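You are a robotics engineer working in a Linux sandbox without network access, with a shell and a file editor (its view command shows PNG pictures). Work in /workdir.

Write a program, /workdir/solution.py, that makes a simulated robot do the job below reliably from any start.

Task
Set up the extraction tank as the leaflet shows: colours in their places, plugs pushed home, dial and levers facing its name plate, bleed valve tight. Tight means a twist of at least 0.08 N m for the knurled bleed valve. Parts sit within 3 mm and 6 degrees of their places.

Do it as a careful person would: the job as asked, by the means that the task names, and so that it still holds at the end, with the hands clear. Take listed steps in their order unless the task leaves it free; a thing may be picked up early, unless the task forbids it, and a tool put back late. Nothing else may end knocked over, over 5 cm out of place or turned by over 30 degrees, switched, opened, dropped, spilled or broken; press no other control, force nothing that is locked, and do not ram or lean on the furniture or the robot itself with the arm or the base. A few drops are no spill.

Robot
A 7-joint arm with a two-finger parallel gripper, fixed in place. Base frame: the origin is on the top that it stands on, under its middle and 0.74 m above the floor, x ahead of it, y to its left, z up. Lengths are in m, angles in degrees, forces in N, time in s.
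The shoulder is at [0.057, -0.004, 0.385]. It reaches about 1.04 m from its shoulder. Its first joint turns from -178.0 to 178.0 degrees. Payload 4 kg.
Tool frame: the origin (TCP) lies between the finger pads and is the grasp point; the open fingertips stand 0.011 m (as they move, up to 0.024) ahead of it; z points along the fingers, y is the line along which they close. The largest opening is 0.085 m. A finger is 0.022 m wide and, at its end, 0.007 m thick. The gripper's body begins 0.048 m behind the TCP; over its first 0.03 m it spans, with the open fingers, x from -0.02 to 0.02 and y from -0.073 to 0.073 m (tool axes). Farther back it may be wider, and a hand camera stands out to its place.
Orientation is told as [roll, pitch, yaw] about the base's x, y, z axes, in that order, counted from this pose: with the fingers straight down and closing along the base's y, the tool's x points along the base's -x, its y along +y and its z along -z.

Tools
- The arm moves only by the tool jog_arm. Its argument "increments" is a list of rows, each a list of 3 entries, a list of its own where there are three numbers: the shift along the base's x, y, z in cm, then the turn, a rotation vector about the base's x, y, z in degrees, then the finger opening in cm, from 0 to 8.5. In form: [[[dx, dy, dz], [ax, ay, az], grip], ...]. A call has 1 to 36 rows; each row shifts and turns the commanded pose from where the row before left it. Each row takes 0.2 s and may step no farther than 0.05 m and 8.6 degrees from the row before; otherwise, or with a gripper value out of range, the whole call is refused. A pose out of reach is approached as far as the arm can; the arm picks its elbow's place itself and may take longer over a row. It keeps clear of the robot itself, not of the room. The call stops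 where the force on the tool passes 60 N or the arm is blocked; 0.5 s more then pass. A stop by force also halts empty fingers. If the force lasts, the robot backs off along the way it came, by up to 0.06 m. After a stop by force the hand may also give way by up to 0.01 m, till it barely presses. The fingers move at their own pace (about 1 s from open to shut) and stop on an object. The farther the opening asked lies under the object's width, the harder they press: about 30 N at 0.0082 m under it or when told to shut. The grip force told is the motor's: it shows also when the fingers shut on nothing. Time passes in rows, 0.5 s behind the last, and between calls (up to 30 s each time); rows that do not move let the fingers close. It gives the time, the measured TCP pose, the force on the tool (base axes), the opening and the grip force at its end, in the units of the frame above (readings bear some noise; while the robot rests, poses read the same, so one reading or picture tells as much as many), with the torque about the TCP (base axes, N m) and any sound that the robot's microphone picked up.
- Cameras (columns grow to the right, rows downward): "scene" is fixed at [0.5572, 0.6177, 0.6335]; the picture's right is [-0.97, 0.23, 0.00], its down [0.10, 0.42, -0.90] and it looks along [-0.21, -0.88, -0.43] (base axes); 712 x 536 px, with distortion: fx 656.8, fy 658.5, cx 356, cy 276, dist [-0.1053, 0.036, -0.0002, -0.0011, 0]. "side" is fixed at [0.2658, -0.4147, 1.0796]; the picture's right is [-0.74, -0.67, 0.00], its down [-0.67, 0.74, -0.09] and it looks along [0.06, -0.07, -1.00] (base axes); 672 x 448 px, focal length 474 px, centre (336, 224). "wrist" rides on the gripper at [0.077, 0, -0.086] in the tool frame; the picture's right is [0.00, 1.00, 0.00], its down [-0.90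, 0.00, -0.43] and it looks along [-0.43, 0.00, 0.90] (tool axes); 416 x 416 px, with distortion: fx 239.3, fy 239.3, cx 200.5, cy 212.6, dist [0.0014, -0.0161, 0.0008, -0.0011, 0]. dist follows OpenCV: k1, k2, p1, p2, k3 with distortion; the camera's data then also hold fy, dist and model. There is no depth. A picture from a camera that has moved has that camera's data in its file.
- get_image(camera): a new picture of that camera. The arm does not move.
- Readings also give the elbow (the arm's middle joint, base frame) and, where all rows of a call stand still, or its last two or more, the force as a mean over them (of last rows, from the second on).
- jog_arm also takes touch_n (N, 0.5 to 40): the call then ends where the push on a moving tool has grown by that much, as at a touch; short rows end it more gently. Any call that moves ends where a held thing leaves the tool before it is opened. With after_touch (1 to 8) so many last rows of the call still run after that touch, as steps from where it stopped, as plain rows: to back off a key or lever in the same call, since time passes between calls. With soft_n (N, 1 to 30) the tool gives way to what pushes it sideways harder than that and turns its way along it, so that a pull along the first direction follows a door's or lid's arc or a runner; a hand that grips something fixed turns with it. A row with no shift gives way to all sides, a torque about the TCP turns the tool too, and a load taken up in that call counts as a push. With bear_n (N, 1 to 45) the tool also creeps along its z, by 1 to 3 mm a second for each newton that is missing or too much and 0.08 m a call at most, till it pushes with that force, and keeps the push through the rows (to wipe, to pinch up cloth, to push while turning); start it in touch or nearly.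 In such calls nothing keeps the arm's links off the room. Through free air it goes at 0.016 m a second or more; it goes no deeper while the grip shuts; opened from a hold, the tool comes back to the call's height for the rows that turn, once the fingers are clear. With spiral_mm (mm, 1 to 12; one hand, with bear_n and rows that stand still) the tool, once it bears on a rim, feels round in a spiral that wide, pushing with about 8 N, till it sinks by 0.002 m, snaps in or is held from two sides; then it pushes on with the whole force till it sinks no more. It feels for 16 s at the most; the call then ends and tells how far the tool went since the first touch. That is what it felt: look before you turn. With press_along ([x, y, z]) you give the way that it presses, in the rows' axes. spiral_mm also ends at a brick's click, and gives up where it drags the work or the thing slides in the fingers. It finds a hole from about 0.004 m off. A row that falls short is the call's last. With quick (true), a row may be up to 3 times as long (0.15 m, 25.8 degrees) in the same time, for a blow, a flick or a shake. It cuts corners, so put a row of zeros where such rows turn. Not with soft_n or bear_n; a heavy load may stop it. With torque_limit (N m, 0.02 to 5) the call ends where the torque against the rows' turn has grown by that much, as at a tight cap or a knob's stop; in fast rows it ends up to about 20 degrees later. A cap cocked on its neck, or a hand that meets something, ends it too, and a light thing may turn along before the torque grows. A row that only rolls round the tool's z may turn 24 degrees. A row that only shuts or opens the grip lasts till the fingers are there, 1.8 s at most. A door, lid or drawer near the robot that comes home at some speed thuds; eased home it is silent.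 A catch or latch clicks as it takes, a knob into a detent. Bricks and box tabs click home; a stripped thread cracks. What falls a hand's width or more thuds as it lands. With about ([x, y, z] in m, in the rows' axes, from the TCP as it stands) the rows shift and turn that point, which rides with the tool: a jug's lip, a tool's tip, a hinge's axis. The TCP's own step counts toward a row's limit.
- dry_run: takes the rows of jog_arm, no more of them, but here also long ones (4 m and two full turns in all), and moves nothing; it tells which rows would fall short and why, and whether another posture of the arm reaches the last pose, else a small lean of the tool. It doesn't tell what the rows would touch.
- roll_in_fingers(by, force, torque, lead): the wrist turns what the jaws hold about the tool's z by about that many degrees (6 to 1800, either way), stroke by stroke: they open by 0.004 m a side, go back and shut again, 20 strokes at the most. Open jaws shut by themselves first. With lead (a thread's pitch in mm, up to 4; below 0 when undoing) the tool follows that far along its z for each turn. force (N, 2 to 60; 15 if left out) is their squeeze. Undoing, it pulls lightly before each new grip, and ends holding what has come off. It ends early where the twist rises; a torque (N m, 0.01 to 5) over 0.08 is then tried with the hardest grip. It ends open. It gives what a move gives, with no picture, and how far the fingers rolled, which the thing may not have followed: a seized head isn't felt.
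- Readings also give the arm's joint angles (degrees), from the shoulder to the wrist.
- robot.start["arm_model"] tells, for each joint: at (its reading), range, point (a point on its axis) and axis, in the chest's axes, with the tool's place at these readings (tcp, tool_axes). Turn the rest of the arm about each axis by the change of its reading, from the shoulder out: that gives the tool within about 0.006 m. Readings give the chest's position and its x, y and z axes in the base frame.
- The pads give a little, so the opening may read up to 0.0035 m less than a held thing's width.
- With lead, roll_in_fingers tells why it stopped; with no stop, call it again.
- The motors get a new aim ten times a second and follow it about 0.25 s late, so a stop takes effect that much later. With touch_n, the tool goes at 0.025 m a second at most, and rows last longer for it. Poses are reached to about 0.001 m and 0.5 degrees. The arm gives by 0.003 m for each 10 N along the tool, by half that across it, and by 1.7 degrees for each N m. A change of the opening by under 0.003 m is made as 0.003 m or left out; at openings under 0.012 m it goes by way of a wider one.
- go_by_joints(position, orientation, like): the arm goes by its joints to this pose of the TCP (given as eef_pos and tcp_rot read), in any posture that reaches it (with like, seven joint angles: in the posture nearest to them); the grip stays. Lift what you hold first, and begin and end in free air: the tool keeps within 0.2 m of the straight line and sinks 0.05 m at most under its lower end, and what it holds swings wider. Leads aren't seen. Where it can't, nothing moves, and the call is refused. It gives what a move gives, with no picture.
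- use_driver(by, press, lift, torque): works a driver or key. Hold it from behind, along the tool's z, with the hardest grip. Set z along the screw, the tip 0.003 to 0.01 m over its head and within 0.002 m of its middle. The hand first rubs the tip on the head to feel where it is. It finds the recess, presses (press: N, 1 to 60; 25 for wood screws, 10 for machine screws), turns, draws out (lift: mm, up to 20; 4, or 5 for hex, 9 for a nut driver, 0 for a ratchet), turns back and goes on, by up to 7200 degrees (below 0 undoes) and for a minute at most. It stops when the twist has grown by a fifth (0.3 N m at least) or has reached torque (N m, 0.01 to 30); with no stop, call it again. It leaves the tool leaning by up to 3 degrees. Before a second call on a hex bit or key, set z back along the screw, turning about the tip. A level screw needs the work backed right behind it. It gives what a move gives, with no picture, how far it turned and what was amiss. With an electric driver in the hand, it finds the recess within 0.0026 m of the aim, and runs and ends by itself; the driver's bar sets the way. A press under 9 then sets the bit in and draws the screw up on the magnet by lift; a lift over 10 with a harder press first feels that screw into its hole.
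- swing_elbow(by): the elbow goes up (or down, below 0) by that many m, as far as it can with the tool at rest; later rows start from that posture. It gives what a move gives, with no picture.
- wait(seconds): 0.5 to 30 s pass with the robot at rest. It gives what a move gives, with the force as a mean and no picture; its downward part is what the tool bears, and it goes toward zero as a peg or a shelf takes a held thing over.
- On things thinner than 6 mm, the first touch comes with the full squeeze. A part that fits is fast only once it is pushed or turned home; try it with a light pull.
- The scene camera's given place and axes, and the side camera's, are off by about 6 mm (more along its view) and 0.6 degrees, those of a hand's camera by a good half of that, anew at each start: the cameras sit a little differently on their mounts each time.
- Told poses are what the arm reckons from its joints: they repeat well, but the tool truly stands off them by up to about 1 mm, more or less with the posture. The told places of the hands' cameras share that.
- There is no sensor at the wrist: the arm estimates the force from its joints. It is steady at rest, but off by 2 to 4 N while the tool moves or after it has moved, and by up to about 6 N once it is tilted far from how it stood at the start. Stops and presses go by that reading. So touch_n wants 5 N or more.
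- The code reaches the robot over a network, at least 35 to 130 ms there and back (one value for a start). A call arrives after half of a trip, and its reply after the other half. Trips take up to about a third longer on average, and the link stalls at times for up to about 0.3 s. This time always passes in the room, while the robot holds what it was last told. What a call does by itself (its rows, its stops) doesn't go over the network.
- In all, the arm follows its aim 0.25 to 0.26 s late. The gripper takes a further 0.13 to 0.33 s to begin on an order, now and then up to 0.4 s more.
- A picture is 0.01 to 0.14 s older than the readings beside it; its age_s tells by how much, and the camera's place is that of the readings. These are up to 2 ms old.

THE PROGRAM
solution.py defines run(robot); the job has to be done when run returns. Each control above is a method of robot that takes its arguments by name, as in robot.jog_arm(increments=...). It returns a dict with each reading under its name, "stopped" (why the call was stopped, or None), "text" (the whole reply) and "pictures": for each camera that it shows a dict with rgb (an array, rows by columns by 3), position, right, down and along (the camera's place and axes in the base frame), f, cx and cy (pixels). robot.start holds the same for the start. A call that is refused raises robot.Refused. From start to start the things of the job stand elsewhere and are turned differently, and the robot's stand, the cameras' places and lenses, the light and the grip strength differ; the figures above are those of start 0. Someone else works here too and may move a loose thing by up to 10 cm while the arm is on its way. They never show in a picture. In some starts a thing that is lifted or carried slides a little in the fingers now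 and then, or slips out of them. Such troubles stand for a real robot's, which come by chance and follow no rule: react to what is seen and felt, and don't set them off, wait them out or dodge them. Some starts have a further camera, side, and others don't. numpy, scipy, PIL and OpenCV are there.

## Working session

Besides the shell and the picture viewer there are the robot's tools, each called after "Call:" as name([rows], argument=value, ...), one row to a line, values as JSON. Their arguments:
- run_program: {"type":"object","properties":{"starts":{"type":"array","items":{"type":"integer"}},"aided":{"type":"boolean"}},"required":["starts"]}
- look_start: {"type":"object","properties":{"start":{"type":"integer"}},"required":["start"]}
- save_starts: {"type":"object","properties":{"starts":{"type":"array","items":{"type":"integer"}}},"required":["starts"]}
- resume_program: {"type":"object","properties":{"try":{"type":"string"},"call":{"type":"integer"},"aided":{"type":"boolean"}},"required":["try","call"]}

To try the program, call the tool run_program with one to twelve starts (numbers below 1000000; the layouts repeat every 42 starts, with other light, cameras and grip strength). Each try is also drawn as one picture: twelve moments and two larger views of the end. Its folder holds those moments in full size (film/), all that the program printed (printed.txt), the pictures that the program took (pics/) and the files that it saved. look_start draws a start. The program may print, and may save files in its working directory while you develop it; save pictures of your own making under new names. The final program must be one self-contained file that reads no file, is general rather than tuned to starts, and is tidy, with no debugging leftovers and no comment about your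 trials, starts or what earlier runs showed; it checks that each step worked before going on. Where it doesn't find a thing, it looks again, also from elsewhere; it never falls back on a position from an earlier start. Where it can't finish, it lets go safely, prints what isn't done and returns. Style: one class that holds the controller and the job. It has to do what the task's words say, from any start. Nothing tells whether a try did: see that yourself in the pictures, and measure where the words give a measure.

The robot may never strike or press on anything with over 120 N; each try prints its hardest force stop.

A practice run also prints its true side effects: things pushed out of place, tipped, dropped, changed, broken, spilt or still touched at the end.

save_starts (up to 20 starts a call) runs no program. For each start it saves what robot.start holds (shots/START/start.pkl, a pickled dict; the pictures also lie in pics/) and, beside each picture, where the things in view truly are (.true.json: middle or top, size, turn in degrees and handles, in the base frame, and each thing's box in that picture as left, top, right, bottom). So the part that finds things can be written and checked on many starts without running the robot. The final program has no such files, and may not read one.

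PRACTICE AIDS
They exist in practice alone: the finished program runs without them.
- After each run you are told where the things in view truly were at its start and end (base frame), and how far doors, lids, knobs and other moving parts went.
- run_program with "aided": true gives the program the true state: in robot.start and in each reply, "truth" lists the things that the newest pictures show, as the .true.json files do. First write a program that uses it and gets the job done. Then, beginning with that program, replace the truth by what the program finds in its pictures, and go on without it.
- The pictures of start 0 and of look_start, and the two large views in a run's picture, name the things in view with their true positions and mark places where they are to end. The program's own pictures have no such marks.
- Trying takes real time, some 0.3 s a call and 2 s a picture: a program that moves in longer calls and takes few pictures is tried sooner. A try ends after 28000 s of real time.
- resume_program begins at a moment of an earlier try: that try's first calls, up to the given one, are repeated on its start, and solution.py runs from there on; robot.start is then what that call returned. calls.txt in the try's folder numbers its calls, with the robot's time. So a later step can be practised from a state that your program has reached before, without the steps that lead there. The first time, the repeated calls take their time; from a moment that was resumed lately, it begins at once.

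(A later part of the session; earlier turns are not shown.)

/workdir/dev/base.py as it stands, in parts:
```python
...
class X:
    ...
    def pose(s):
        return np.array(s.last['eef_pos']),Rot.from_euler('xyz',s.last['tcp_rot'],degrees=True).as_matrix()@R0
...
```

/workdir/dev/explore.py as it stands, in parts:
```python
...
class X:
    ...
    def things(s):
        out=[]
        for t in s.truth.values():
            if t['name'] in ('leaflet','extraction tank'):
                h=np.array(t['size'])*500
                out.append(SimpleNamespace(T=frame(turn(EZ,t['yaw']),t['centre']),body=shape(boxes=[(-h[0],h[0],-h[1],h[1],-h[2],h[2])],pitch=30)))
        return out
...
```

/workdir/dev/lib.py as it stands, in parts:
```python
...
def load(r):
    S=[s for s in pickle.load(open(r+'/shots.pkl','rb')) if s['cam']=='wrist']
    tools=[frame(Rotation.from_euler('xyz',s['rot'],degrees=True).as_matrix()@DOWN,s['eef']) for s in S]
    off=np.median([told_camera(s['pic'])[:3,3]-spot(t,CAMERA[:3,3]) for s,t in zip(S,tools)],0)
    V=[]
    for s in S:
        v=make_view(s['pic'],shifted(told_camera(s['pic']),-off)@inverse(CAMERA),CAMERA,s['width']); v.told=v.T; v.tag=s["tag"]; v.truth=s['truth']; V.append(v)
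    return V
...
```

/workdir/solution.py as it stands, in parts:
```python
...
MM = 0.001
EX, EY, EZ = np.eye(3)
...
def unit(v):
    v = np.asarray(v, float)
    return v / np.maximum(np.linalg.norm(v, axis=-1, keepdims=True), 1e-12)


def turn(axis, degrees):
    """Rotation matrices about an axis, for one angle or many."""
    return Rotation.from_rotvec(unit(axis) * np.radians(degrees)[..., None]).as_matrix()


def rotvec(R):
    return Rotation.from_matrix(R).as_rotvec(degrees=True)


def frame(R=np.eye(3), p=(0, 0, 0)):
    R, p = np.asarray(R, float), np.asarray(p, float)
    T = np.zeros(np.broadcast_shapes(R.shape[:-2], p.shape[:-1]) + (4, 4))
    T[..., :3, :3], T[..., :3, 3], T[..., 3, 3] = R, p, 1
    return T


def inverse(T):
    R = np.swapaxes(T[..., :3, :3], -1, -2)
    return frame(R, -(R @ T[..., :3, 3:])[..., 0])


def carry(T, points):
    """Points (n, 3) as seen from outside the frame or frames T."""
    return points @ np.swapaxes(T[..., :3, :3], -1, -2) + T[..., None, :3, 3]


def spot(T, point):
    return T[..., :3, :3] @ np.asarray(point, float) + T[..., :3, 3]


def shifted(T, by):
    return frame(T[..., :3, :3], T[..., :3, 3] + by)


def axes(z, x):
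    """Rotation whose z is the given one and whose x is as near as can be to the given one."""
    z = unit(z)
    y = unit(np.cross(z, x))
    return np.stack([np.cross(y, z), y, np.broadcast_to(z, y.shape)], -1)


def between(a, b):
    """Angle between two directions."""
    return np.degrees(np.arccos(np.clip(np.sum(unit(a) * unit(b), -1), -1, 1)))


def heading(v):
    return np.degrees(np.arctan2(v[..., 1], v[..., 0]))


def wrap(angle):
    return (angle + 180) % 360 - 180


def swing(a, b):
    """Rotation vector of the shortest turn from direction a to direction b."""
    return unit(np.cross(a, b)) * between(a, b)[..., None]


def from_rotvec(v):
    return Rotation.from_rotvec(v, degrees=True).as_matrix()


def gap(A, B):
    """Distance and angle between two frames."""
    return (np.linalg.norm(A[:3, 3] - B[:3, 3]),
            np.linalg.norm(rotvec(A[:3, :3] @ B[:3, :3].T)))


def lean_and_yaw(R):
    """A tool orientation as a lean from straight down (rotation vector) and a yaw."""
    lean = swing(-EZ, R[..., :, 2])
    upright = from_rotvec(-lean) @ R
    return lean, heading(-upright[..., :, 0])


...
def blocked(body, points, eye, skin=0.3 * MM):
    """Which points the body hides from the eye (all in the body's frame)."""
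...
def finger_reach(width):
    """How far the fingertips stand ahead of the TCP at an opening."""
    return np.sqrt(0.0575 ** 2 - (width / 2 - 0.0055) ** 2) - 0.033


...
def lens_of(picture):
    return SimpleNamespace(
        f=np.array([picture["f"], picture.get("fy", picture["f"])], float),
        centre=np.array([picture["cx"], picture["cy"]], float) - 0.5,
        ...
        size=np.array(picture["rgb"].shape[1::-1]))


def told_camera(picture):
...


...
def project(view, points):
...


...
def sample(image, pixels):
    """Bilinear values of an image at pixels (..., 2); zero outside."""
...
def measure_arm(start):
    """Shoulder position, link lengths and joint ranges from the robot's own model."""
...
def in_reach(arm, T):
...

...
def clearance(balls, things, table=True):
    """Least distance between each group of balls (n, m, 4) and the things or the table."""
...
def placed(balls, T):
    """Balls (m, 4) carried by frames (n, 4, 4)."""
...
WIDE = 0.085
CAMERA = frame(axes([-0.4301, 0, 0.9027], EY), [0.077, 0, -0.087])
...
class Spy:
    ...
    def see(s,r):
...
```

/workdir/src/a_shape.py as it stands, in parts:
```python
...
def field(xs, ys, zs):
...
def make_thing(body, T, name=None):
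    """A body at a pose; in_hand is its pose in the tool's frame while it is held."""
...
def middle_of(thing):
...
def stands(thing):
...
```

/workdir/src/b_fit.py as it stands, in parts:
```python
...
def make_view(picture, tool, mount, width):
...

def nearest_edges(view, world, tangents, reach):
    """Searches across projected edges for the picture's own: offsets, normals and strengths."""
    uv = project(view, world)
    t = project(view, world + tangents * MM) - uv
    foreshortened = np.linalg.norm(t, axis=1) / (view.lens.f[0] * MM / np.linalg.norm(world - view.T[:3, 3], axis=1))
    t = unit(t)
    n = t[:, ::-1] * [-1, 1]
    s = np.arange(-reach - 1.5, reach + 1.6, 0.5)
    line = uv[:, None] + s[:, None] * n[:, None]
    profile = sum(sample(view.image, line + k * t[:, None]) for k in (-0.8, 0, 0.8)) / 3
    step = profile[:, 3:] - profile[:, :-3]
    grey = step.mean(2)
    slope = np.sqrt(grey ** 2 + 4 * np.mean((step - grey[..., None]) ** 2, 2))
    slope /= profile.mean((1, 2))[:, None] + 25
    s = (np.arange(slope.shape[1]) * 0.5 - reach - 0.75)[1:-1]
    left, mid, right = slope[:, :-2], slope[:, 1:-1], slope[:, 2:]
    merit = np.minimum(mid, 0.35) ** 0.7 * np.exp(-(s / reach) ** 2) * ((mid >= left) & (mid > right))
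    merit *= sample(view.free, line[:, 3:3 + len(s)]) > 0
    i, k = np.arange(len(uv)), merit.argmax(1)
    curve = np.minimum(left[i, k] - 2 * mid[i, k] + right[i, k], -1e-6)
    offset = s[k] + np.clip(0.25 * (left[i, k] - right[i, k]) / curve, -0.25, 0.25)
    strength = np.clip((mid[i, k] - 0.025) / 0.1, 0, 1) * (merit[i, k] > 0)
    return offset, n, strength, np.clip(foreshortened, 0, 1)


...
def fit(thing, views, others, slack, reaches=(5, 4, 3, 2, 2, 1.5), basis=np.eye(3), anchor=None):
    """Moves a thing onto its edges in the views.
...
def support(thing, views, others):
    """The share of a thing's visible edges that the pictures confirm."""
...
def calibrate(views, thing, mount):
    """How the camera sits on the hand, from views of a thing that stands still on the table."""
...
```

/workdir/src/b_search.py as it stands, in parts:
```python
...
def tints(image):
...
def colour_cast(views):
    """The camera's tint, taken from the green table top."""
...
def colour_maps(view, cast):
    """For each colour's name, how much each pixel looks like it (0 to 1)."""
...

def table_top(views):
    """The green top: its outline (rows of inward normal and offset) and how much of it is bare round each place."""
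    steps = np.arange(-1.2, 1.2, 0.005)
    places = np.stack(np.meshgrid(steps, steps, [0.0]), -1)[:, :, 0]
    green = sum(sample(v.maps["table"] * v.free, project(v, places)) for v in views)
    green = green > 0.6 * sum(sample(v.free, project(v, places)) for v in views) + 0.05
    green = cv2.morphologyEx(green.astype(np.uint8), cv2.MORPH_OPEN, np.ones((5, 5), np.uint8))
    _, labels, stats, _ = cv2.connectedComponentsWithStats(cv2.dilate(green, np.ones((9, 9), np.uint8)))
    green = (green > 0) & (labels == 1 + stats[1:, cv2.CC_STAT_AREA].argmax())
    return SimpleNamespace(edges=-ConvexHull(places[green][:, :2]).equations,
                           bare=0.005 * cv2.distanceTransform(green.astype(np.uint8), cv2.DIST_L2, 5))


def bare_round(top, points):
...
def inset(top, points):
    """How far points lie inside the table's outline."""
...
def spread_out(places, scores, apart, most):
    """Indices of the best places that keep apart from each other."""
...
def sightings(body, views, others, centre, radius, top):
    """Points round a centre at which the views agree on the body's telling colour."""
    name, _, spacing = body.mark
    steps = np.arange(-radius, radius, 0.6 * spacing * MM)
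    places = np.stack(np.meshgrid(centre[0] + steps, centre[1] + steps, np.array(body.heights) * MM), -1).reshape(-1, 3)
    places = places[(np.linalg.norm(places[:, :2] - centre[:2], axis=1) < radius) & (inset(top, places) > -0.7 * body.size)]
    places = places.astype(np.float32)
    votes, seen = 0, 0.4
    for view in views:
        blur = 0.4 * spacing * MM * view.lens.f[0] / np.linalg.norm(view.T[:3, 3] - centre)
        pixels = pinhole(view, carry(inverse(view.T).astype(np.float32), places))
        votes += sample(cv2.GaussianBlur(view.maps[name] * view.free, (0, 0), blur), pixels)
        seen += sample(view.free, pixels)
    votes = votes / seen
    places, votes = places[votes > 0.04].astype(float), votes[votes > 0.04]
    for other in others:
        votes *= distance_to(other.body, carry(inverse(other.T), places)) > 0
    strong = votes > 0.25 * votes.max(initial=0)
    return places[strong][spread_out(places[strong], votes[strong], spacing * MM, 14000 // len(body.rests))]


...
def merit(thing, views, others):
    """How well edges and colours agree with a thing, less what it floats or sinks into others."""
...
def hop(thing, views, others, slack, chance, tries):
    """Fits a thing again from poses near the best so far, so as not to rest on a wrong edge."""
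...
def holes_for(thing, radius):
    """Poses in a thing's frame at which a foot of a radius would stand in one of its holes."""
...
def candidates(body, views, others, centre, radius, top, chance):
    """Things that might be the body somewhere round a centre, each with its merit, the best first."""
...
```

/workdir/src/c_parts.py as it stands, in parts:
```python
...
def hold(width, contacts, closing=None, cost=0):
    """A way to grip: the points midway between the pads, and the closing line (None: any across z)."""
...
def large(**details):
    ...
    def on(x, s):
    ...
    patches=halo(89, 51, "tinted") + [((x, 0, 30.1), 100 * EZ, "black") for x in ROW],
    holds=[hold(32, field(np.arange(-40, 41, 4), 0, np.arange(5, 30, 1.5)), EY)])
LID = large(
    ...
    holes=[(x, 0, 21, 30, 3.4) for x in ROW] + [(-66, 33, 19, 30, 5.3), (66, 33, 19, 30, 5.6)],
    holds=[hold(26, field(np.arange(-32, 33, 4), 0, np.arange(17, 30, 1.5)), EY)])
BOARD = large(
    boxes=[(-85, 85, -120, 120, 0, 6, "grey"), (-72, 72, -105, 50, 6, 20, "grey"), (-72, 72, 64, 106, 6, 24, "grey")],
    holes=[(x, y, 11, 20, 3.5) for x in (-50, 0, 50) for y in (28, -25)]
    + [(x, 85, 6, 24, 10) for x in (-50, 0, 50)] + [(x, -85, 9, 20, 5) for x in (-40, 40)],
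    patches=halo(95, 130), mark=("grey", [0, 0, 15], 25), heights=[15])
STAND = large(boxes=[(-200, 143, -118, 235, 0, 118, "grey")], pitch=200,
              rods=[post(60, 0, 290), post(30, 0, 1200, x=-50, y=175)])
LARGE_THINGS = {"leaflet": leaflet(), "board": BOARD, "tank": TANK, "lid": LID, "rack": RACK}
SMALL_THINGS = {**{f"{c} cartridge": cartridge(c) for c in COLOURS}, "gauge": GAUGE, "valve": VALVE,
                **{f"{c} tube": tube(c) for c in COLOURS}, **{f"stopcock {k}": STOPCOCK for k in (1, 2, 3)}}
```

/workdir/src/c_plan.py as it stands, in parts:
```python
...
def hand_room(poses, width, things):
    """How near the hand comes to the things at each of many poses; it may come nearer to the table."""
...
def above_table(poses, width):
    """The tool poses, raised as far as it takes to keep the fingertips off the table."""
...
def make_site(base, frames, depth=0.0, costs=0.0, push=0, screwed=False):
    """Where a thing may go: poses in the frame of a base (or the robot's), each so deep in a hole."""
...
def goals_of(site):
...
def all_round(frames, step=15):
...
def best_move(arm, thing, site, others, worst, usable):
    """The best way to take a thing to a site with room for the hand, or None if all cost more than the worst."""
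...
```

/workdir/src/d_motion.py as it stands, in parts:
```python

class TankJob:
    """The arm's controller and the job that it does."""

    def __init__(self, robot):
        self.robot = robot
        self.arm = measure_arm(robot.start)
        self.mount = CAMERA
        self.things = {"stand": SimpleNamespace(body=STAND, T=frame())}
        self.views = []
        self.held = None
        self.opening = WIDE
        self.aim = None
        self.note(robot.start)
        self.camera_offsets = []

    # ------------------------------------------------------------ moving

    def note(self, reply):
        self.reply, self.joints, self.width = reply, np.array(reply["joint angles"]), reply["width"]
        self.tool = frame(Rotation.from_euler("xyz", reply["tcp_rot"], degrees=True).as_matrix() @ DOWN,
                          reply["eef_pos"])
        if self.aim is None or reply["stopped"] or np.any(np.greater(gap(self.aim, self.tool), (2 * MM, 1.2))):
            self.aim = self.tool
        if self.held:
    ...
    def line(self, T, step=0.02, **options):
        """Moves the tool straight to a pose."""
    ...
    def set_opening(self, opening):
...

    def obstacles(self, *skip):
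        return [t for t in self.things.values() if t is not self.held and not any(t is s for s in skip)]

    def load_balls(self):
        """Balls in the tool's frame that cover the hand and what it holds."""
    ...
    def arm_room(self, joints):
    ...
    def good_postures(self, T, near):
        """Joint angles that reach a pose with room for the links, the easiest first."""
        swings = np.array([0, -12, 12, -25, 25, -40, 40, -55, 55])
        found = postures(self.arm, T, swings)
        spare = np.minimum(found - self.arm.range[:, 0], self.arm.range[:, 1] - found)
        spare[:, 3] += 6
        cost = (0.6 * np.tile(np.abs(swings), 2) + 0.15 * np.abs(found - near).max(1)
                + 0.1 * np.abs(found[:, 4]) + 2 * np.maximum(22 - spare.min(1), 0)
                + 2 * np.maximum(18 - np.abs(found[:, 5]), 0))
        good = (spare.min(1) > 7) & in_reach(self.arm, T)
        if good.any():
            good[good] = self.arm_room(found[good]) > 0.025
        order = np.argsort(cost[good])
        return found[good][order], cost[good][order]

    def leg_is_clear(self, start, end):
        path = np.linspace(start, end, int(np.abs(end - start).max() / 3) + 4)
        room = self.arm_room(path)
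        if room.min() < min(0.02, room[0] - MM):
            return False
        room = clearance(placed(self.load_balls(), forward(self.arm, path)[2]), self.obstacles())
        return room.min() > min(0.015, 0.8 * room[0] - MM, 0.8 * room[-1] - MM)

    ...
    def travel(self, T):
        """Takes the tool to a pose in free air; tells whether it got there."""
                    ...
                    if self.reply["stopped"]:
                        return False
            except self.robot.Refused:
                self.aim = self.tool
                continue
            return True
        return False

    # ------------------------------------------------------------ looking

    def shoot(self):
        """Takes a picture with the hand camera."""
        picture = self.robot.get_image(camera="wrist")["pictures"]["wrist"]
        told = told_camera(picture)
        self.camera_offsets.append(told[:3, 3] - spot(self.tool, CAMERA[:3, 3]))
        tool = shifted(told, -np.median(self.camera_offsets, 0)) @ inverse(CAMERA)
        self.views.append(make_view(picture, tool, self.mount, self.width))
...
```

```bash
cd /workdir; python - <<'E'
p='/workdir/src/d_motion.py'; s=open(p).read()
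a=s.index('class TankJob'); b=s.index('    # ------------------------------------------------------------ moving')
s='''

# ---------------------------------------------------------------- the job

class Stuck(Exception):
    """The job can't go on."""


class TankJob:
    """The arm's controller and the job that it does."""

    def __init__(self, robot):
        self.robot = robot
        self.arm = measure_arm(robot.start)
        self.chance = np.random.default_rng(0)
        self.mount, self.camera_offsets, self.cast = CAMERA, [], np.zeros(2, np.float32)
        self.top = None
        self.things = {"stand": make_thing(STAND, frame(), "stand")}
        self.assembly = []
        self.held = None
        self.opening = WIDE
        self.aim = None
        self.note(robot.start)

'''+s[b:]
s=s[:s.index('    # ------------------------------------------------------------ looking')]
s=s.replace("return room.min() > min(0.015, 0.8 * room[0] - MM, 0.8 * room[-1] - MM)","return room.min() > min(0.015, room[0] - 2 * MM, room[-1] - 2 * MM)")
s=s.replace('''    def obstacles(self, *skip):
        return [t for t in self.things.values() if t is not self.held and not any(t is s for s in skip)]
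''','''    def besides(self, thing):
        return [other for other in self.things.values() if other is not thing]

    def obstacles(self):
        return self.besides(self.held)
''')
s=s.replace('''    def leg_is_clear(''','''    def usable(self, T):
        return len(self.good_postures(T, self.joints)[0]) > 0

    def leg_is_clear(''')
s=s.replace("self.arm_room(found[good]) > 0.025","self.arm_room(found[good]) > 0.024")
open(p,'w').write(s)
p='/workdir/src/c_parts.py'; s=open(p).read()
s=s.replace('''    holds=[hold(32,''','''    slack=np.array([20, 20, 4, 2, 2, 10]),
    holds=[hold(32,''').replace('''    holds=[hold(26, f''','''    slack=np.array([20, 20, 4, 2, 2, 10]),
    holds=[hold(26, f''')
s=s.replace('''LARGE_THINGS = ''','''UNSEEN = large(boxes=[(-1500, 1500, -1500, 1500, 0, 270, "grey")], pitch=1000)
LARGE_THINGS = ''')
s+='BODIES = {**LARGE_THINGS, **SMALL_THINGS}\n'
open(p,'w').write(s)
p='/workdir/src/b_search.py'; s=open(p).read()
s=s.replace("np.array(body.heights) * MM), -1)","centre[2] + np.array(body.heights) * MM), -1)")
s=s.replace('''def table_top(''','''def table_heading(picture):
    """The direction from the robot in which the fixed camera sees most of the green top."""
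    steps = np.arange(-0.85, 0.85, 0.01)
    places = field(steps, steps, 0)
    rgb = sample(picture["rgb"], project(SimpleNamespace(lens=lens_of(picture), T=told_camera(picture)), places))
    seen = (np.abs(np.linalg.norm(places, axis=1) - 0.6) < 0.25) & rgb.any(1)
    green = -tints(rgb[seen]).sum(1)
    return heading(places[seen][green > 0.65 * np.percentile(green, 92)].mean(0))


def table_top(''')
s+='''

def plate_side(tank, views):
    """How much more the tank's -y wall than its +y wall shows a dark blue plate."""
    contrast = 0
    for view in views:
        for side in (-1, 1):
            if abs(spot(inverse(tank.T), view.T[:3, 3])[1] - side * 0.05) < 0.08:
                continue
            shades = []
            for xs in (np.arange(-40, 41, 4), np.r_[-70:-50:3, 52:72:3]):
                pixels = project(view, carry(tank.T, field(xs, side * 50.5, [14, 16, 18]) * MM))
                rgb = sample(view.image, pixels)[sample(view.free, pixels) > 0] + 4
                shades += [np.median(np.log(rgb[:, 2] / rgb[:, 0]) - 0.5 * np.log(rgb[:, 0]))] if len(rgb) > 9 else []
            if len(shades) == 2:
                contrast -= side * (shades[0] - shades[1])
    return contrast
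'''
open(p,'w').write(s)
E
cat > src/e_see.py <<'E'
    # ------------------------------------------------------------ looking

    def shoot(self):
        """Takes a picture with the hand camera."""
        picture = self.robot.get_image(camera="wrist")["pictures"]["wrist"]
        told = told_camera(picture)
        self.camera_offsets.append(told[:3, 3] - spot(self.tool, CAMERA[:3, 3]))
        self.tool = shifted(told, -np.median(self.camera_offsets, 0)) @ inverse(CAMERA)
        if self.held:
            self.held.T = self.tool @ self.held.in_hand
        view = make_view(picture, self.tool, self.mount, self.width)
        view.maps = colour_maps(view, self.cast)
        return view

    def look_at(self, point, distance, tilts=(0, 15, 30), unlike=(), side=None, yaw=None, thing=None):
        """Pictures a point or thing, if possible from a side, at a yaw or unlike other views: a list of one or none."""
        tilt, bearing, spin = field(tilts, np.arange(0, 360, 30), np.arange(0, 360, 30)).T
        keep = (tilt > 0) | (bearing == 0)
        R = turn(EZ, bearing[keep]) @ turn(EY, 180 - tilt[keep]) @ turn(EZ, spin[keep])
        sight = R[:, :, 2]
        tools = frame(R @ turn(EX, -8), point - distance * sight) @ inverse(self.mount)
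        cost = 0.25 * np.linalg.norm(rotvec(tools[:, :3, :3] @ self.tool[:3, :3].T), axis=1)
        cost += 100 * np.linalg.norm(tools[:, :3, 3] - self.tool[:3, 3], axis=1)
        cost += 1.5 * np.maximum(between(tools[:, :3, 2], -EZ) - 35, 0)
        for view in unlike:
            cost += 3 * np.maximum(38 - between(sight, point - view.T[:3, 3]), 0)
        if side is not None:
            cost += between(-sight, side)
        if yaw is not None:
            cost += np.abs(wrap(lean_and_yaw(tools[:, :3, :3])[1] - yaw))
        if thing is not None and thing.body.small:
            eyes, which = np.unique((point - distance * sight).round(4), axis=0, return_inverse=True)
            cost += 120 * np.array([hidden_share(thing, self.besides(thing), eye) for eye in eyes])[which.ravel()]
        tries = 0
        for k in np.argsort(cost + 1000 * ~in_reach(self.arm, tools))[:200]:
            if clearance(placed(self.load_balls(), tools[k:k + 1]), self.obstacles())[0] > 0.02 and self.usable(tools[k]):
                if self.travel(tools[k]):
                    return [self.shoot()]
                tries += 1
                if tries == 4:
                    break
        return []

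    def search(self, name, views, centre, radius, least=0.72):
        """Searches the views for a thing round a centre, and tells whether it is plain to see."""
        others = self.besides(self.things.get(name))
        found = candidates(BODIES[name], views, others, centre, radius, self.top, self.chance) if views else []
        if not found or found[0].merit < least:
            return False
        thing = self.things.setdefault(name, make_thing(BODIES[name], found[0].T, name))
        old, thing.T, thing.merit = thing.T, found[0].T, found[0].merit
        self.follow(thing, old)
        return True

    def follow(self, thing, old):
        """Moves the rest of the assembly along with a member that has a new pose."""
        if any(member is thing for member in self.assembly):
            change = thing.T @ inverse(old)
            for member in self.assembly:
                member.T = member.T if member is thing else change @ member.T

    def survey(self):
        """Finds all the things of the job, and how the camera sits on the hand."""
        ahead = table_heading(self.robot.start["pictures"]["scene"])
        self.line(shifted(self.aim, max(0.34 - self.aim[2, 3], 0) * EZ), 0.04)
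        self.things["unseen"] = make_thing(UNSEEN, frame())
        outlooks = [turn(EZ, ahead + aside) @ EX * reach for reach, aside in
                    ((0.58, 0), (0.78, -8), (0.42, 22), (0.62, -28), (0.75, 18), (0.4, -20), (0.6, 40))]
        views = []

        def find_from_above(names):
            while True:
                if len(views) >= 3:
                    self.cast = colour_cast(views)
                    for view in views:
                        view.T, view.maps = view.tool @ self.mount, colour_maps(view, self.cast)
                    self.top = table_top(views)
                    unseen = self.things.pop("unseen", None)
                    names = [n for n in names if not self.search(
                        n, views, turn(EZ, ahead) @ EX * 0.55, 0.6, 0.8 if outlooks else 0.6)]
                    if unseen and "leaflet" in names:
                        self.things["unseen"] = unseen
                    if not names:
                        return
                if not outlooks:
                    raise Stuck(f"can't find the {names[0]}")
                point = outlooks.pop(0)
                views.extend(self.look_at(point, 0.49, (0, 15, 25), side=EZ - unit(point) * (np.linalg.norm(point) - 0.5)))

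        find_from_above(["leaflet", "board"])
        near = self.calibrate_on_board(views)
        find_from_above(["tank", "lid", "rack"])
        self.find_small_things(near)
        self.find_name_plate()

    def calibrate_on_board(self, far_views):
        """Pictures the board from all round with the hand turned; the views are the result."""
        board, views = self.things["board"], []
        centre, ahead = middle_of(board), heading(board.T[:3, 3])
        for yaw, bearing, distance in ((20, 0, 0.33), (80, 90, 0.25), (140, 135, 0.3), (-160, 180, 0.25),
                                       (-100, 270, 0.3), (-40, 315, 0.25)):
            out = turn(EZ, ahead + bearing) @ EX
            views += self.look_at(centre + 0.04 * out, distance, (10, 20, 30), side=EZ + 0.4 * out, yaw=ahead + yaw)
        trials = []
        for flip in (0, 180):
            for _ in range(3):
                trial = make_thing(BOARD, board.T @ frame(turn(EZ, flip), self.chance.normal(size=3) * [3 * MM, 3 * MM, 0]))
                mount = calibrate(views + far_views, trial, CAMERA)
                trials.append((support(trial, views, []), trial.T, mount))
        _, board.T, self.mount = max(trials, key=lambda trial: trial[0])
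        for view in views:
            view.T = view.tool @ self.mount
        return views

    def find_small_things(self, views):
        """Searches the board and the table round it, with more views as long as something is missing."""
        centre = self.things["board"].T[:3, 3]
        for bearings in ((), (0, 120, 240), (60, 180, 300)):
            for bearing in bearings:
                views = views + self.look_at(centre + turn(EZ, bearing) @ EX * 0.15, 0.27)
            for name in SMALL_THINGS:
                if name not in self.things:
                    self.search(name, views, centre, 0.3)
            if all(name in self.things for name in SMALL_THINGS):
                return

    def find_name_plate(self):
        """Turns the tank's frame so that its name plate is on the -y side."""
        tank, contrast = self.locate("tank"), 0
        for side in (1, -1, 1, -1):
            views = self.look_at(middle_of(tank), 0.25, (30, 40), side=EZ + side * tank.T[:3, 1])
            if views and self.confirm(tank, views):
                contrast += plate_side(tank, views)
            if abs(contrast) > 0.4:
                tank.T = tank.T @ frame(turn(EZ, 180 * (contrast < 0)))
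                self.assembly.append(tank)
                return
        raise Stuck("can't see the name plate")

    def confirm(self, thing, views):
        """Fits a thing to close views, and tells whether they show it about where it was."""
        others, old = self.besides(thing), thing.T
        slack = thing.body.slack * (0.6 if thing.body.small else 0.4)
        fit(thing, views, others, slack)
        thing.merit = hop(thing, views, others, slack, self.chance, 5)
        self.follow(thing, old)
        if thing.body.small and thing.merit < 1.0:
            self.search(thing.name, views, middle_of(thing) * [1, 1, 0] + EZ * max(old[2, 3] - 0.02, 0), 0.04, thing.merit)
        if thing.merit < 0.6:
            moved, thing.T = thing.T, old
            self.follow(thing, moved)
        return thing.merit >= 0.6

    def hunt(self, name):
        """Searches for a thing that isn't where it was: round that place, then all over the table."""
        thing = self.things.get(name)
        last = middle_of(thing or self.things["board"]) * [1, 1, 0]
        level = thing.T[2, 3] if any(member is thing for member in self.assembly) else 0
        steps = np.arange(-0.9, 0.91, 0.2)
        places = field(steps, steps, 0)
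        places = places[(inset(self.top, places) > 0) & (np.abs(np.linalg.norm(places, axis=1) - 0.55) < 0.35)]
        for centre in [last, *places[np.argsort(np.linalg.norm(places - last, axis=1))]]:
            views = self.look_at(centre, 0.33 + level)
            views += self.look_at(centre, 0.33 + level, unlike=views, yaw=lean_and_yaw(self.tool[:3, :3])[1] + 60)
            if self.search(name, views, centre + level * EZ, 0.22):
                return
        raise Stuck(f"can't find the {name}")

    def locate(self, name):
        """Finds a thing's pose from two close views, and that of its loose neighbours."""
        for _ in range(3):
            thing = self.things.get(name)
            if thing:
                distance = 0.17 if thing.body.small else 0.23
                views = self.look_at(middle_of(thing), distance, (15, 25), thing=thing)
                views += self.look_at(middle_of(thing), distance, (15, 25, 35), unlike=views, thing=thing)
                self.close_views = views
                if views and self.confirm(thing, views):
                    for other in self.loose():
                        if other is not thing and np.linalg.norm(middle_of(other) - middle_of(thing)) < 0.08:
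                            self.confirm(other, views)
                    return thing
            self.hunt(name)
        raise Stuck(f"can't make out the {name}")

    def loose(self):
        return [t for t in self.things.values() if t.body.small and not any(t is member for member in self.assembly)]

    def check_load(self):
        """Pictures the held thing and finds how it lies in the fingers; the view is the result."""
        view, thing = self.shoot(), self.held
        others, closing = self.besides(thing), self.tool[:3, 1]
        basis = axes(thing.T[:3, 2], closing)
        best, most = thing.T, -1
        for size in (0, 1, 1, 1, 2, 2, 2, 3, 3):
            slide = self.chance.normal(size=3) * size
            start = self.tool @ frame(turn(EY, 2 * slide[1]), slide * [MM, 0, MM]) @ thing.in_hand
            thing.T = start
            fit(thing, [view], others, [0.4, 2, 2, 4, 1, 8 if thing.body.small else 1], (4, 3, 2, 2, 1.5), basis)
            score = support(thing, [view], others) - 0.005 * size
            if score > most:
                best, most = thing.T, score
        thing.T, thing.in_hand, thing.merit = best, inverse(self.tool) @ best, most
        return view

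E
cat > src/f_job.py <<'E'
    # ------------------------------------------------------------ taking and placing

    def ground_for(self, thing):
        """Bare places on the table, in easy reach, where a thing may lie as it does."""
        axis = thing.T[:3, 2]
        rest = from_rotvec(swing(axis, axis * [1, 1, 0] if thing.body.small else EZ)) @ thing.T[:3, :3]
        points = (thing.body.points[::max(1, len(thing.body.points) // 80)] - thing.body.middle) @ rest.T
        steps = np.arange(-0.7, 0.71, 0.02)
        places = field(steps, steps, 0.5 * MM - points[:, 2].min())
        places = places[(np.abs(np.linalg.norm(places, axis=1) - 0.53) < 0.15) & (bare_round(self.top, places) > 0.04)]
        poses = frame(turn(EZ, np.arange(0, 360, 20)), places[:, None]).reshape(-1, 4, 4)
        spare = bare_round(self.top, carry(poses, points)).min(1)
        poses, spare = poses[spare > 0.01], spare[spare > 0.01]
        spare = np.minimum(spare, clearance(placed(np.c_[points, 0 * points[:, 0]], poses), self.besides(thing), False))
        costs = 30 * np.linalg.norm(poses[:, :3, 3] - middle_of(thing), axis=1) + 500 * np.maximum(0.03 - spare, 0)
        best = spread_out(np.c_[poses[:, :2, 3], 0.1 * poses[:, :2, 0]], -costs - 999 * (spare < 0.01), 0.03, 80)
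        return make_site(None, poses[best] @ frame(rest, -rest @ thing.body.middle), costs=costs[best] - costs.min())

    def berths_for(self, thing):
        """The board's free holes in which a small thing can stand."""
        board = self.things["board"]
        holes = [h for h in holes_for(board, thing.body.berth) if all(
            np.linalg.norm((other.T[:3, 3] - spot(board.T, h[:3, 3]))[:2]) > 0.008 for other in self.loose())]
        return make_site(board, all_round(holes, 20), depth=0.018) if holes else None

    def choose(self, thing, site):
        """The next move for a thing: to its site, to a hole of the board or to a better place on the table."""
        def best(site, worst):
            return site and best_move(self.arm, thing, site, self.besides(thing), worst, self.usable)

        berths = self.berths_for(thing) if thing.body.small and not stands(thing) else None
        ground = None if thing.body.small and stands(thing) else self.ground_for(thing)
        return best(site, 30) or best(berths, 35) or best(ground, 45) or best(site, 80) or best(berths, 80)

    def take(self, thing, move):
        """Grips a thing and lifts it; tells whether it is in the hand."""
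        up = thing.T[:3, 2] if stands(thing) else EZ
        self.set_opening(WIDE)
        aboves = np.array([shifted(thing.T @ move.grip, rise * up) for rise in (0.05, 0.065, 0.08, 0.1, 0.12)])
        clear = hand_room(aboves, WIDE, self.obstacles()) > 0.012
        if not clear.any() or not self.travel(aboves[clear][0]):
            return False
        before, view = thing.T, self.shoot()
        if merit(thing, [view], self.besides(thing)) < 0.5 * thing.merit or not self.confirm(thing, self.close_views + [view]) \
                or gap(before, thing.T)[0] > 3 * MM:
            return False
        pick = above_table(thing.T @ move.grip, move.width)
        self.set_opening(move.width + 2 * GAP)
        self.line(shifted(pick, 0.015 * up))
        if self.line(pick, 2.5 * MM, touch_n=10)["stopped"] or not self.grip(move.width):
            self.let_go(move.width, up)
            return False
        self.held, thing.in_hand = thing, inverse(move.grip)
        self.line(shifted(self.aim, 0.012 * up), 3 * MM)
        self.line(shifted(self.aim, 0.023 * up))
        self.check_load()
        return True

    def grip(self, width):
        """Shuts the fingers, and tells whether they hold something of a width."""
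        self.set_opening(width - 0.009)
        return -4 * MM < self.width - width < 2 * MM

    def let_go(self, width, up=EZ):
        """Opens the fingers and draws them off."""
        if self.held:
            self.held.in_hand, self.held = None, None
        self.set_opening(max(width, self.width) + 2 * GAP - MM)
        self.line(shifted(self.aim, 0.01 * up), 5 * MM)
        self.line(shifted(self.aim, 0.04 * up))
        self.set_opening(WIDE)

    def tool_for(self, move):
        """The tool's pose that has the held thing at its goal."""
        return goals_of(move.site)[move.goal] @ inverse(self.held.in_hand)

    def put(self, move):
        """Takes the held thing to its goal and lets go of it."""
        site = move.site
        if not self.travel(shifted(self.tool_for(move), (site.depth + 0.02) * EZ)):
            raise Stuck("no way")
        view = self.check_load()
        if site.base is not None:
            self.confirm(site.base, [view])
        self.lower(move)
        self.let_go(move.width)

    def lower(self, move):
        site, T = move.site, self.tool_for(move)
        self.line(shifted(T, (site.depth + 3 * MM) * EZ), 0.01)
        self.line(T, 2 * MM, touch_n=6)

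    def install(self, name, site):
        """Brings a thing to its site, and sees that it is there."""
        for _ in range(8):
            thing = self.locate(name)
            self.confirm(site.base, self.close_views)
            if min(np.linalg.norm(thing.T[:3, 3] - goal[:3, 3]) for goal in goals_of(site)) < 2.5 * MM:
                self.assembly.append(thing)
                return
            move = self.choose(thing, site)
            if move is None:
                break
            if self.take(thing, move):
                self.put(move)
        raise Stuck(f"the {name} isn't in its place")

    def work(self):
        def at(*place):
            return frame(p=np.array(place) * MM)

        self.survey()
        tank, rack, lid = (self.things[name] for name in ("tank", "rack", "lid"))
        self.install("rack", make_site(tank, all_round(at(0, 0, 9), 180), 0.063))
E
cat > dev/spy.py <<'E'


import pickle,time,traceback,os
np.set_printoptions(precision=1,suppress=True,linewidth=200)
class Spy:
    def __init__(s,r,n=0): s.r=r; s.start=r.start; s.Refused=r.Refused; s.n=n; s.log=open('log.txt','w'); s.last=r.start; s.truth=[]; s.job=None; os.makedirs('v',exist_ok=True)
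    def say(s,*a): print(*a,file=s.log,flush=True)
    def __getattr__(s,n):
        def f(**kw):
            try: r=getattr(s.r,n)(**kw)
            except s.Refused as e: s.say('REFUSED',n,e); raise
            s.n+=1
            if r.get('truth'): s.truth=r['truth']
            if 'eef_pos' in r:
                s.last=r
                if n!='go_by_joints' or r['stopped']:
                    o={k:v for k,v in kw.items() if k!='increments'}
                    d=np.sum([q[0] for q in kw['increments']],0)*10 if 'increments' in kw else ''
                    extra=[l for l in r['text'].split('\n') if not l.startswith(('clock','eef_pos','tcp_rot','wrist_','width','grip_f','joint','elbow','chest','truth'))]
                    s.say('    %d %.0fs'%(s.n,r['clock']),n[:4],d,o or '','p',np.array(r['eef_pos'])*1000,'F',np.array(r['wrist_force']),'M',np.array(r['wrist_torque'])*100,'w%.1f g%.0f'%(r['width']*1000,r['grip_force']),r['stopped'] or '',' '.join(extra)[:300])
            if n=='get_image':
                pickle.dump(dict(pic=r['pictures'][kw['camera']],truth=r.get('truth'),state=snapshot(s.job,True)),open('v/%04d.pkl'%s.n,'wb'))
            return r
        return f
def snapshot(j,light=False):
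    return dict(things={n:(t.T,t.in_hand,t.merit) for n,t in j.things.items()},mount=j.mount,camera_offsets=list(j.camera_offsets),cast=j.cast,top=None if light else j.top,assembly=[t.name for t in j.assembly],held=j.held and j.held.name,opening=j.opening,aim=j.aim,tool=j.tool,width=j.width,joints=j.joints,arm=j.arm,extra={k:getattr(j,k) for k in getattr(j,'KEEP',()) if hasattr(j,k)})
def restore(j,d):
    j.things={n:make_thing({**BODIES,'stand':STAND,'unseen':UNSEEN}[n],T,n) for n,(T,h,m) in d['things'].items()}
    for n,(T,h,m) in d['things'].items(): j.things[n].in_hand=h; j.things[n].merit=m
    j.assembly=[j.things[n] for n in d['assembly']]; j.held=d['held'] and j.things[d['held']]
    for k in ('mount','camera_offsets','cast','top','opening','aim'): setattr(j,k,d[k])
    for k,v in d['extra'].items(): setattr(j,k,v)
TRUE={'board':'cartridge board','tank':'extraction tank','lid':'teal tank lid','rack':'white tube rack','gauge':'vacuum gauge','valve':'knurled bleed valve'}
def true_error(spy,t):
    w=t.name.split(); key=TRUE.get(t.name) or ('white stopcock' if w[0]=='stopcock' else w[0]+(' collection tube' if w[-1]=='tube' else ' sorbent cartridge'))
    c=[q for q in spy.truth if q['name']==key]
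    if not c: return ''
    mid=spot(t.T,(t.body.corners.min(0)+t.body.corners.max(0))/2); q=min(c,key=lambda q:np.linalg.norm(mid-q['centre']))
    return 'err %s tilt %.0f/%s yaw %.1f/%s'%((mid-q['centre'])*1000,between(t.T[:3,2],EZ),q['tilt'],heading(t.T[:3,0]),q['yaw'])
def traced(name,before=None,after=None):
    f=getattr(TankJob,name)
    def g(j,*a,**k):
        if before: before(j,*a,**k)
        r=f(j,*a,**k)
        if after: after(j,r,*a,**k)
        return r
    setattr(TankJob,name,g)
def snap(j,tag):
    j.robot.say('SNAP',j.robot.n,tag,'cpu %.0f'%time.process_time()); pickle.dump(snapshot(j),open('v/s%04d.pkl'%j.robot.n,'wb'))
def describe(j,m,t,*a):
    if m is None: return j.robot.say(' choose none')
    a=t.T@m.grip; b=goals_of(m.site)[m.goal]@m.grip
    j.robot.say(' choose',t.name,'->',m.site.base.name if m.site.base else 'ground','cost %.1f w%.1f pick%.0f place%.0f cam%s'%(m.cost,m.width/MM,between(a[:3,2],-EZ),between(b[:3,2],-EZ),'+' if b[2,0]>0 else '-'),'tip',spot(m.grip,[0,0,finger_reach(m.width)])/MM)
traced('search',after=lambda j,r,n,v,*a,**k:j.robot.say('  search',j.robot.n,n,len(v),r,'%.2f'%j.things[n].merit if r else '',true_error(j.robot,j.things[n]) if r else ''))
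traced('confirm',after=lambda j,r,t,v:j.robot.say('  confirm',j.robot.n,t.name,len(v),r,'%.2f'%t.merit,true_error(j.robot,t)))
traced('calibrate_on_board',after=lambda j,r,v:j.robot.say('  mount',(inverse(CAMERA)@j.mount)[:3,3]/MM,rotvec((inverse(CAMERA)@j.mount)[:3,:3]).round(2).tolist(),len(r),true_error(j.robot,j.things['board'])))
traced('look_at',after=lambda j,r,*a,**k:r or j.robot.say('  LOOK FAILED',a[:2]))
traced('travel',after=lambda j,r,*a,**k:r or j.robot.say('  TRAVEL FAILED'))
traced('locate',before=lambda j,n:snap(j,'locate '+n))
traced('hunt',before=lambda j,n:j.robot.say(' HUNT',n))
traced('choose',after=describe)
traced('take',after=lambda j,r,*a:j.robot.say(' take',r))
traced('lower',before=lambda j,m:(snap(j,'lower'),j.robot.say('  goal',j.tool_for(m)[:3,3]/MM),pickle.dump((m.grip,m.width,m.goal,m.site.frames,m.site.depth,m.site.push,m.site.screwed,m.site.base and m.site.base.name),open('v/m%04d.pkl'%j.robot.n,'wb'))))
def b4(j): j._h=j.held.in_hand
traced('check_load',before=b4,after=lambda j,r:j.robot.say('  load',j.robot.n,'%.2f'%j.held.merit,'slid',(spot(j.held.in_hand,j.held.body.middle)-spot(j._h,j.held.body.middle))/MM,rotvec(j.held.in_hand[:3,:3]@j._h[:3,:3].T),true_error(j.robot,j.held)))
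def resumed(robot,run,call):
    spy=Spy(robot,call); arm=pickle.load(open('/workdir/runs/%s/v/s%04d.pkl'%(run,call),'rb'))
    robot.start.setdefault('arm_model',None)
    j=TankJob.__new__(TankJob); j.robot=spy; spy.job=j; j.arm=arm['arm']; j.chance=np.random.default_rng(0); restore(j,arm); j.tool,j.width,j.joints=arm['tool'],arm['width'],arm['joints']
    m=None; p='/workdir/runs/%s/v/m%04d.pkl'%(run,call)
    if os.path.exists(p):
        g,w,goal,fr,depth,push,screwed,base=pickle.load(open(p,'rb')); m=SimpleNamespace(grip=g,width=w,goal=goal,site=make_site(base and j.things[base],fr,depth,0,push,screwed))
    return j,m
def guarded(j,f):
    try: f()
    except Exception: j.robot.say(traceback.format_exc()); print(traceback.format_exc()[-400:])
    snap(j,'end')
def run(robot):
    spy=Spy(robot); j=spy.job=TankJob(spy); guarded(j,j.work)
E
python - <<'E'
p='/workdir/src/b_fit.py'; s=open(p).read()
s=s.replace('''def nearest_edges(''','''def hidden_share(thing, others, eye):
    """The share of a thing that others hide from an eye."""
    points = carry(thing.T, thing.body.points[::12])
    hidden = np.zeros(len(points), bool)
    for other in others:
        if np.linalg.norm(middle_of(other) - middle_of(thing)) < other.body.size + 0.08:
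            hidden |= blocked(other.body, carry(inverse(other.T), points), spot(inverse(other.T), eye))
    return hidden.mean()


def nearest_edges(''')
open(p,'w').write(s)
E
cat > dev/mk.sh <<'E'
#!/bin/bash
cd /workdir; cat src/*.py dev/spy.py $@ > solution.py; python -c "import ast;ast.parse(open('solution.py').read())" && python -m pyflakes solution.py 2>/dev/null | grep -v "imported\|redefinition"; true
E
chmod +x dev/mk.sh; dev/mk.sh; python -c "
import time;t=time.time();exec(open('/workdir/solution.py').read());print(time.time()-t)"
```

```text
0.4259071350097656
```

Call:
run_program(starts=[0,21], aided=true)

```text
start 0: the program ran to its end; ended at 220 s after 99 calls; force stops 0; side effects: none; picture: runs/011_start0/film.png
truly, at the start (base frame, m): extraction tank middle [0.31, -0.461, 0.036], turned -169.0 degrees; white tube rack middle [0.351, -0.745, 0.021], turned 112.0 degrees; teal tank lid middle [0.208, -0.817, 0.021], turned -70.0 degrees; red collection tube middle [0.17, -0.27, 0.031], turned 90.0 degrees; yellow collection tube middle [0.125, -0.293, 0.025], turned -65.0 degrees; blue collection tube middle [0.17, -0.32, 0.031], turned 90.0 degrees; vacuum gauge middle [0.34, -0.31, 0.043], turned 90.0 degrees; knurled bleed valve middle [0.34, -0.23, 0.024], turned 90.0 degrees; white stopcock middle [0.116, -0.335, 0.006], turned -50.0 degrees; red sorbent cartridge middle [0.201, -0.142, 0.01], turned -92.0 degrees; white stopcock middle [0.103, -0.241, 0.006], turned -164.0 degrees; yellow sorbent cartridge middle [0.367, -0.163, 0.01], turned 92.0 degrees; white stopcock middle [0.311, -0.165, 0.006], turned 72.0 degrees; blue sorbent cartridge middle [0.28, -0.157, 0.012], turned 9.0 degrees; cartridge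 board middle [0.255, -0.27, 0.012], turned 90.0 degrees
truly, at the end (base frame, m): extraction tank middle [0.31, -0.461, 0.036], turned -169.0 degrees; white tube rack middle [0.309, -0.46, 0.025], turned -170.0 degrees; teal tank lid middle [0.208, -0.817, 0.021], turned -70.0 degrees; red collection tube middle [0.17, -0.27, 0.031], turned 90.0 degrees; yellow collection tube middle [0.125, -0.293, 0.025], turned -65.0 degrees; blue collection tube middle [0.17, -0.32, 0.031], turned 90.0 degrees; vacuum gauge middle [0.34, -0.31, 0.043], turned 90.0 degrees; knurled bleed valve middle [0.34, -0.23, 0.024], turned 90.0 degrees; white stopcock middle [0.116, -0.335, 0.006], turned -50.0 degrees; red sorbent cartridge middle [0.201, -0.142, 0.01], turned -92.0 degrees; white stopcock middle [0.103, -0.241, 0.006], turned -164.0 degrees; yellow sorbent cartridge middle [0.367, -0.163, 0.01], turned 92.0 degrees; white stopcock middle [0.311, -0.165, 0.006], turned 72.0 degrees; blue sorbent cartridge middle [0.28, -0.157, 0.012], turned 9.0 degrees; cartridge board middle [0.255, -0.27, 0.012], turned 90.0 degrees; leaflet middle [-0.059, -0.524, 0.133], turned 97.0 degrees

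start 21: the program ran to its end; ended at 229 s after 92 calls; force stops 0; side effects: none; picture: runs/011_start21/film.png
truly, at the start (base frame, m): extraction tank middle [0.564, -0.223, 0.036], turned 167.0 degrees; white tube rack middle [0.805, -0.319, 0.021], turned 133.0 degrees; teal tank lid middle [0.718, -0.401, 0.021], turned 133.0 degrees; red collection tube middle [0.346, -0.106, 0.031], turned 135.0 degrees; yellow collection tube middle [0.261, -0.111, 0.009], turned 136.0 degrees; blue collection tube middle [0.382, -0.141, 0.031], turned 135.0 degrees; vacuum gauge middle [0.551, 0.025, 0.017], turned -129.0 degrees; knurled bleed valve middle [0.438, 0.043, 0.024], turned 135.0 degrees; white stopcock middle [0.326, -0.148, 0.009], turned -95.0 degrees; red sorbent cartridge middle [0.297, 0.006, 0.012], turned 106.0 degrees; white stopcock middle [0.385, -0.071, 0.029], turned -17.0 degrees; yellow sorbent cartridge middle [0.215, -0.017, 0.01], turned 120.0 degrees; white stopcock middle [0.401, 0.085, 0.008], turned 102.0 degrees; blue sorbent cartridge middle [0.335, -0.184, 0.01], turned 157.0 degrees
truly, at the end (base frame, m): extraction tank middle [0.564, -0.223, 0.036], turned 167.0 degrees; white tube rack middle [0.564, -0.224, 0.025], turned 167.0 degrees; teal tank lid middle [0.718, -0.401, 0.021], turned 133.0 degrees; red collection tube middle [0.346, -0.106, 0.031], turned 135.0 degrees; yellow collection tube middle [0.261, -0.111, 0.009], turned 136.0 degrees; blue collection tube middle [0.382, -0.141, 0.031], turned 135.0 degrees; vacuum gauge middle [0.551, 0.025, 0.017], turned -129.0 degrees; knurled bleed valve middle [0.438, 0.043, 0.024], turned 135.0 degrees; white stopcock middle [0.326,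 -0.148, 0.009], turned -95.0 degrees; red sorbent cartridge middle [0.297, 0.006, 0.012], turned 106.0 degrees; white stopcock middle [0.385, -0.071, 0.029], turned -17.0 degrees; yellow sorbent cartridge middle [0.215, -0.017, 0.01], turned 120.0 degrees; white stopcock middle [0.401, 0.085, 0.008], turned 102.0 degrees; blue sorbent cartridge middle [0.335, -0.184, 0.01], turned 157.0 degrees; cartridge board middle [0.407, -0.046, 0.012], turned 135.0 degrees; lid board middle [0.758, -0.364, 0.003], turned 133.0 degrees
```

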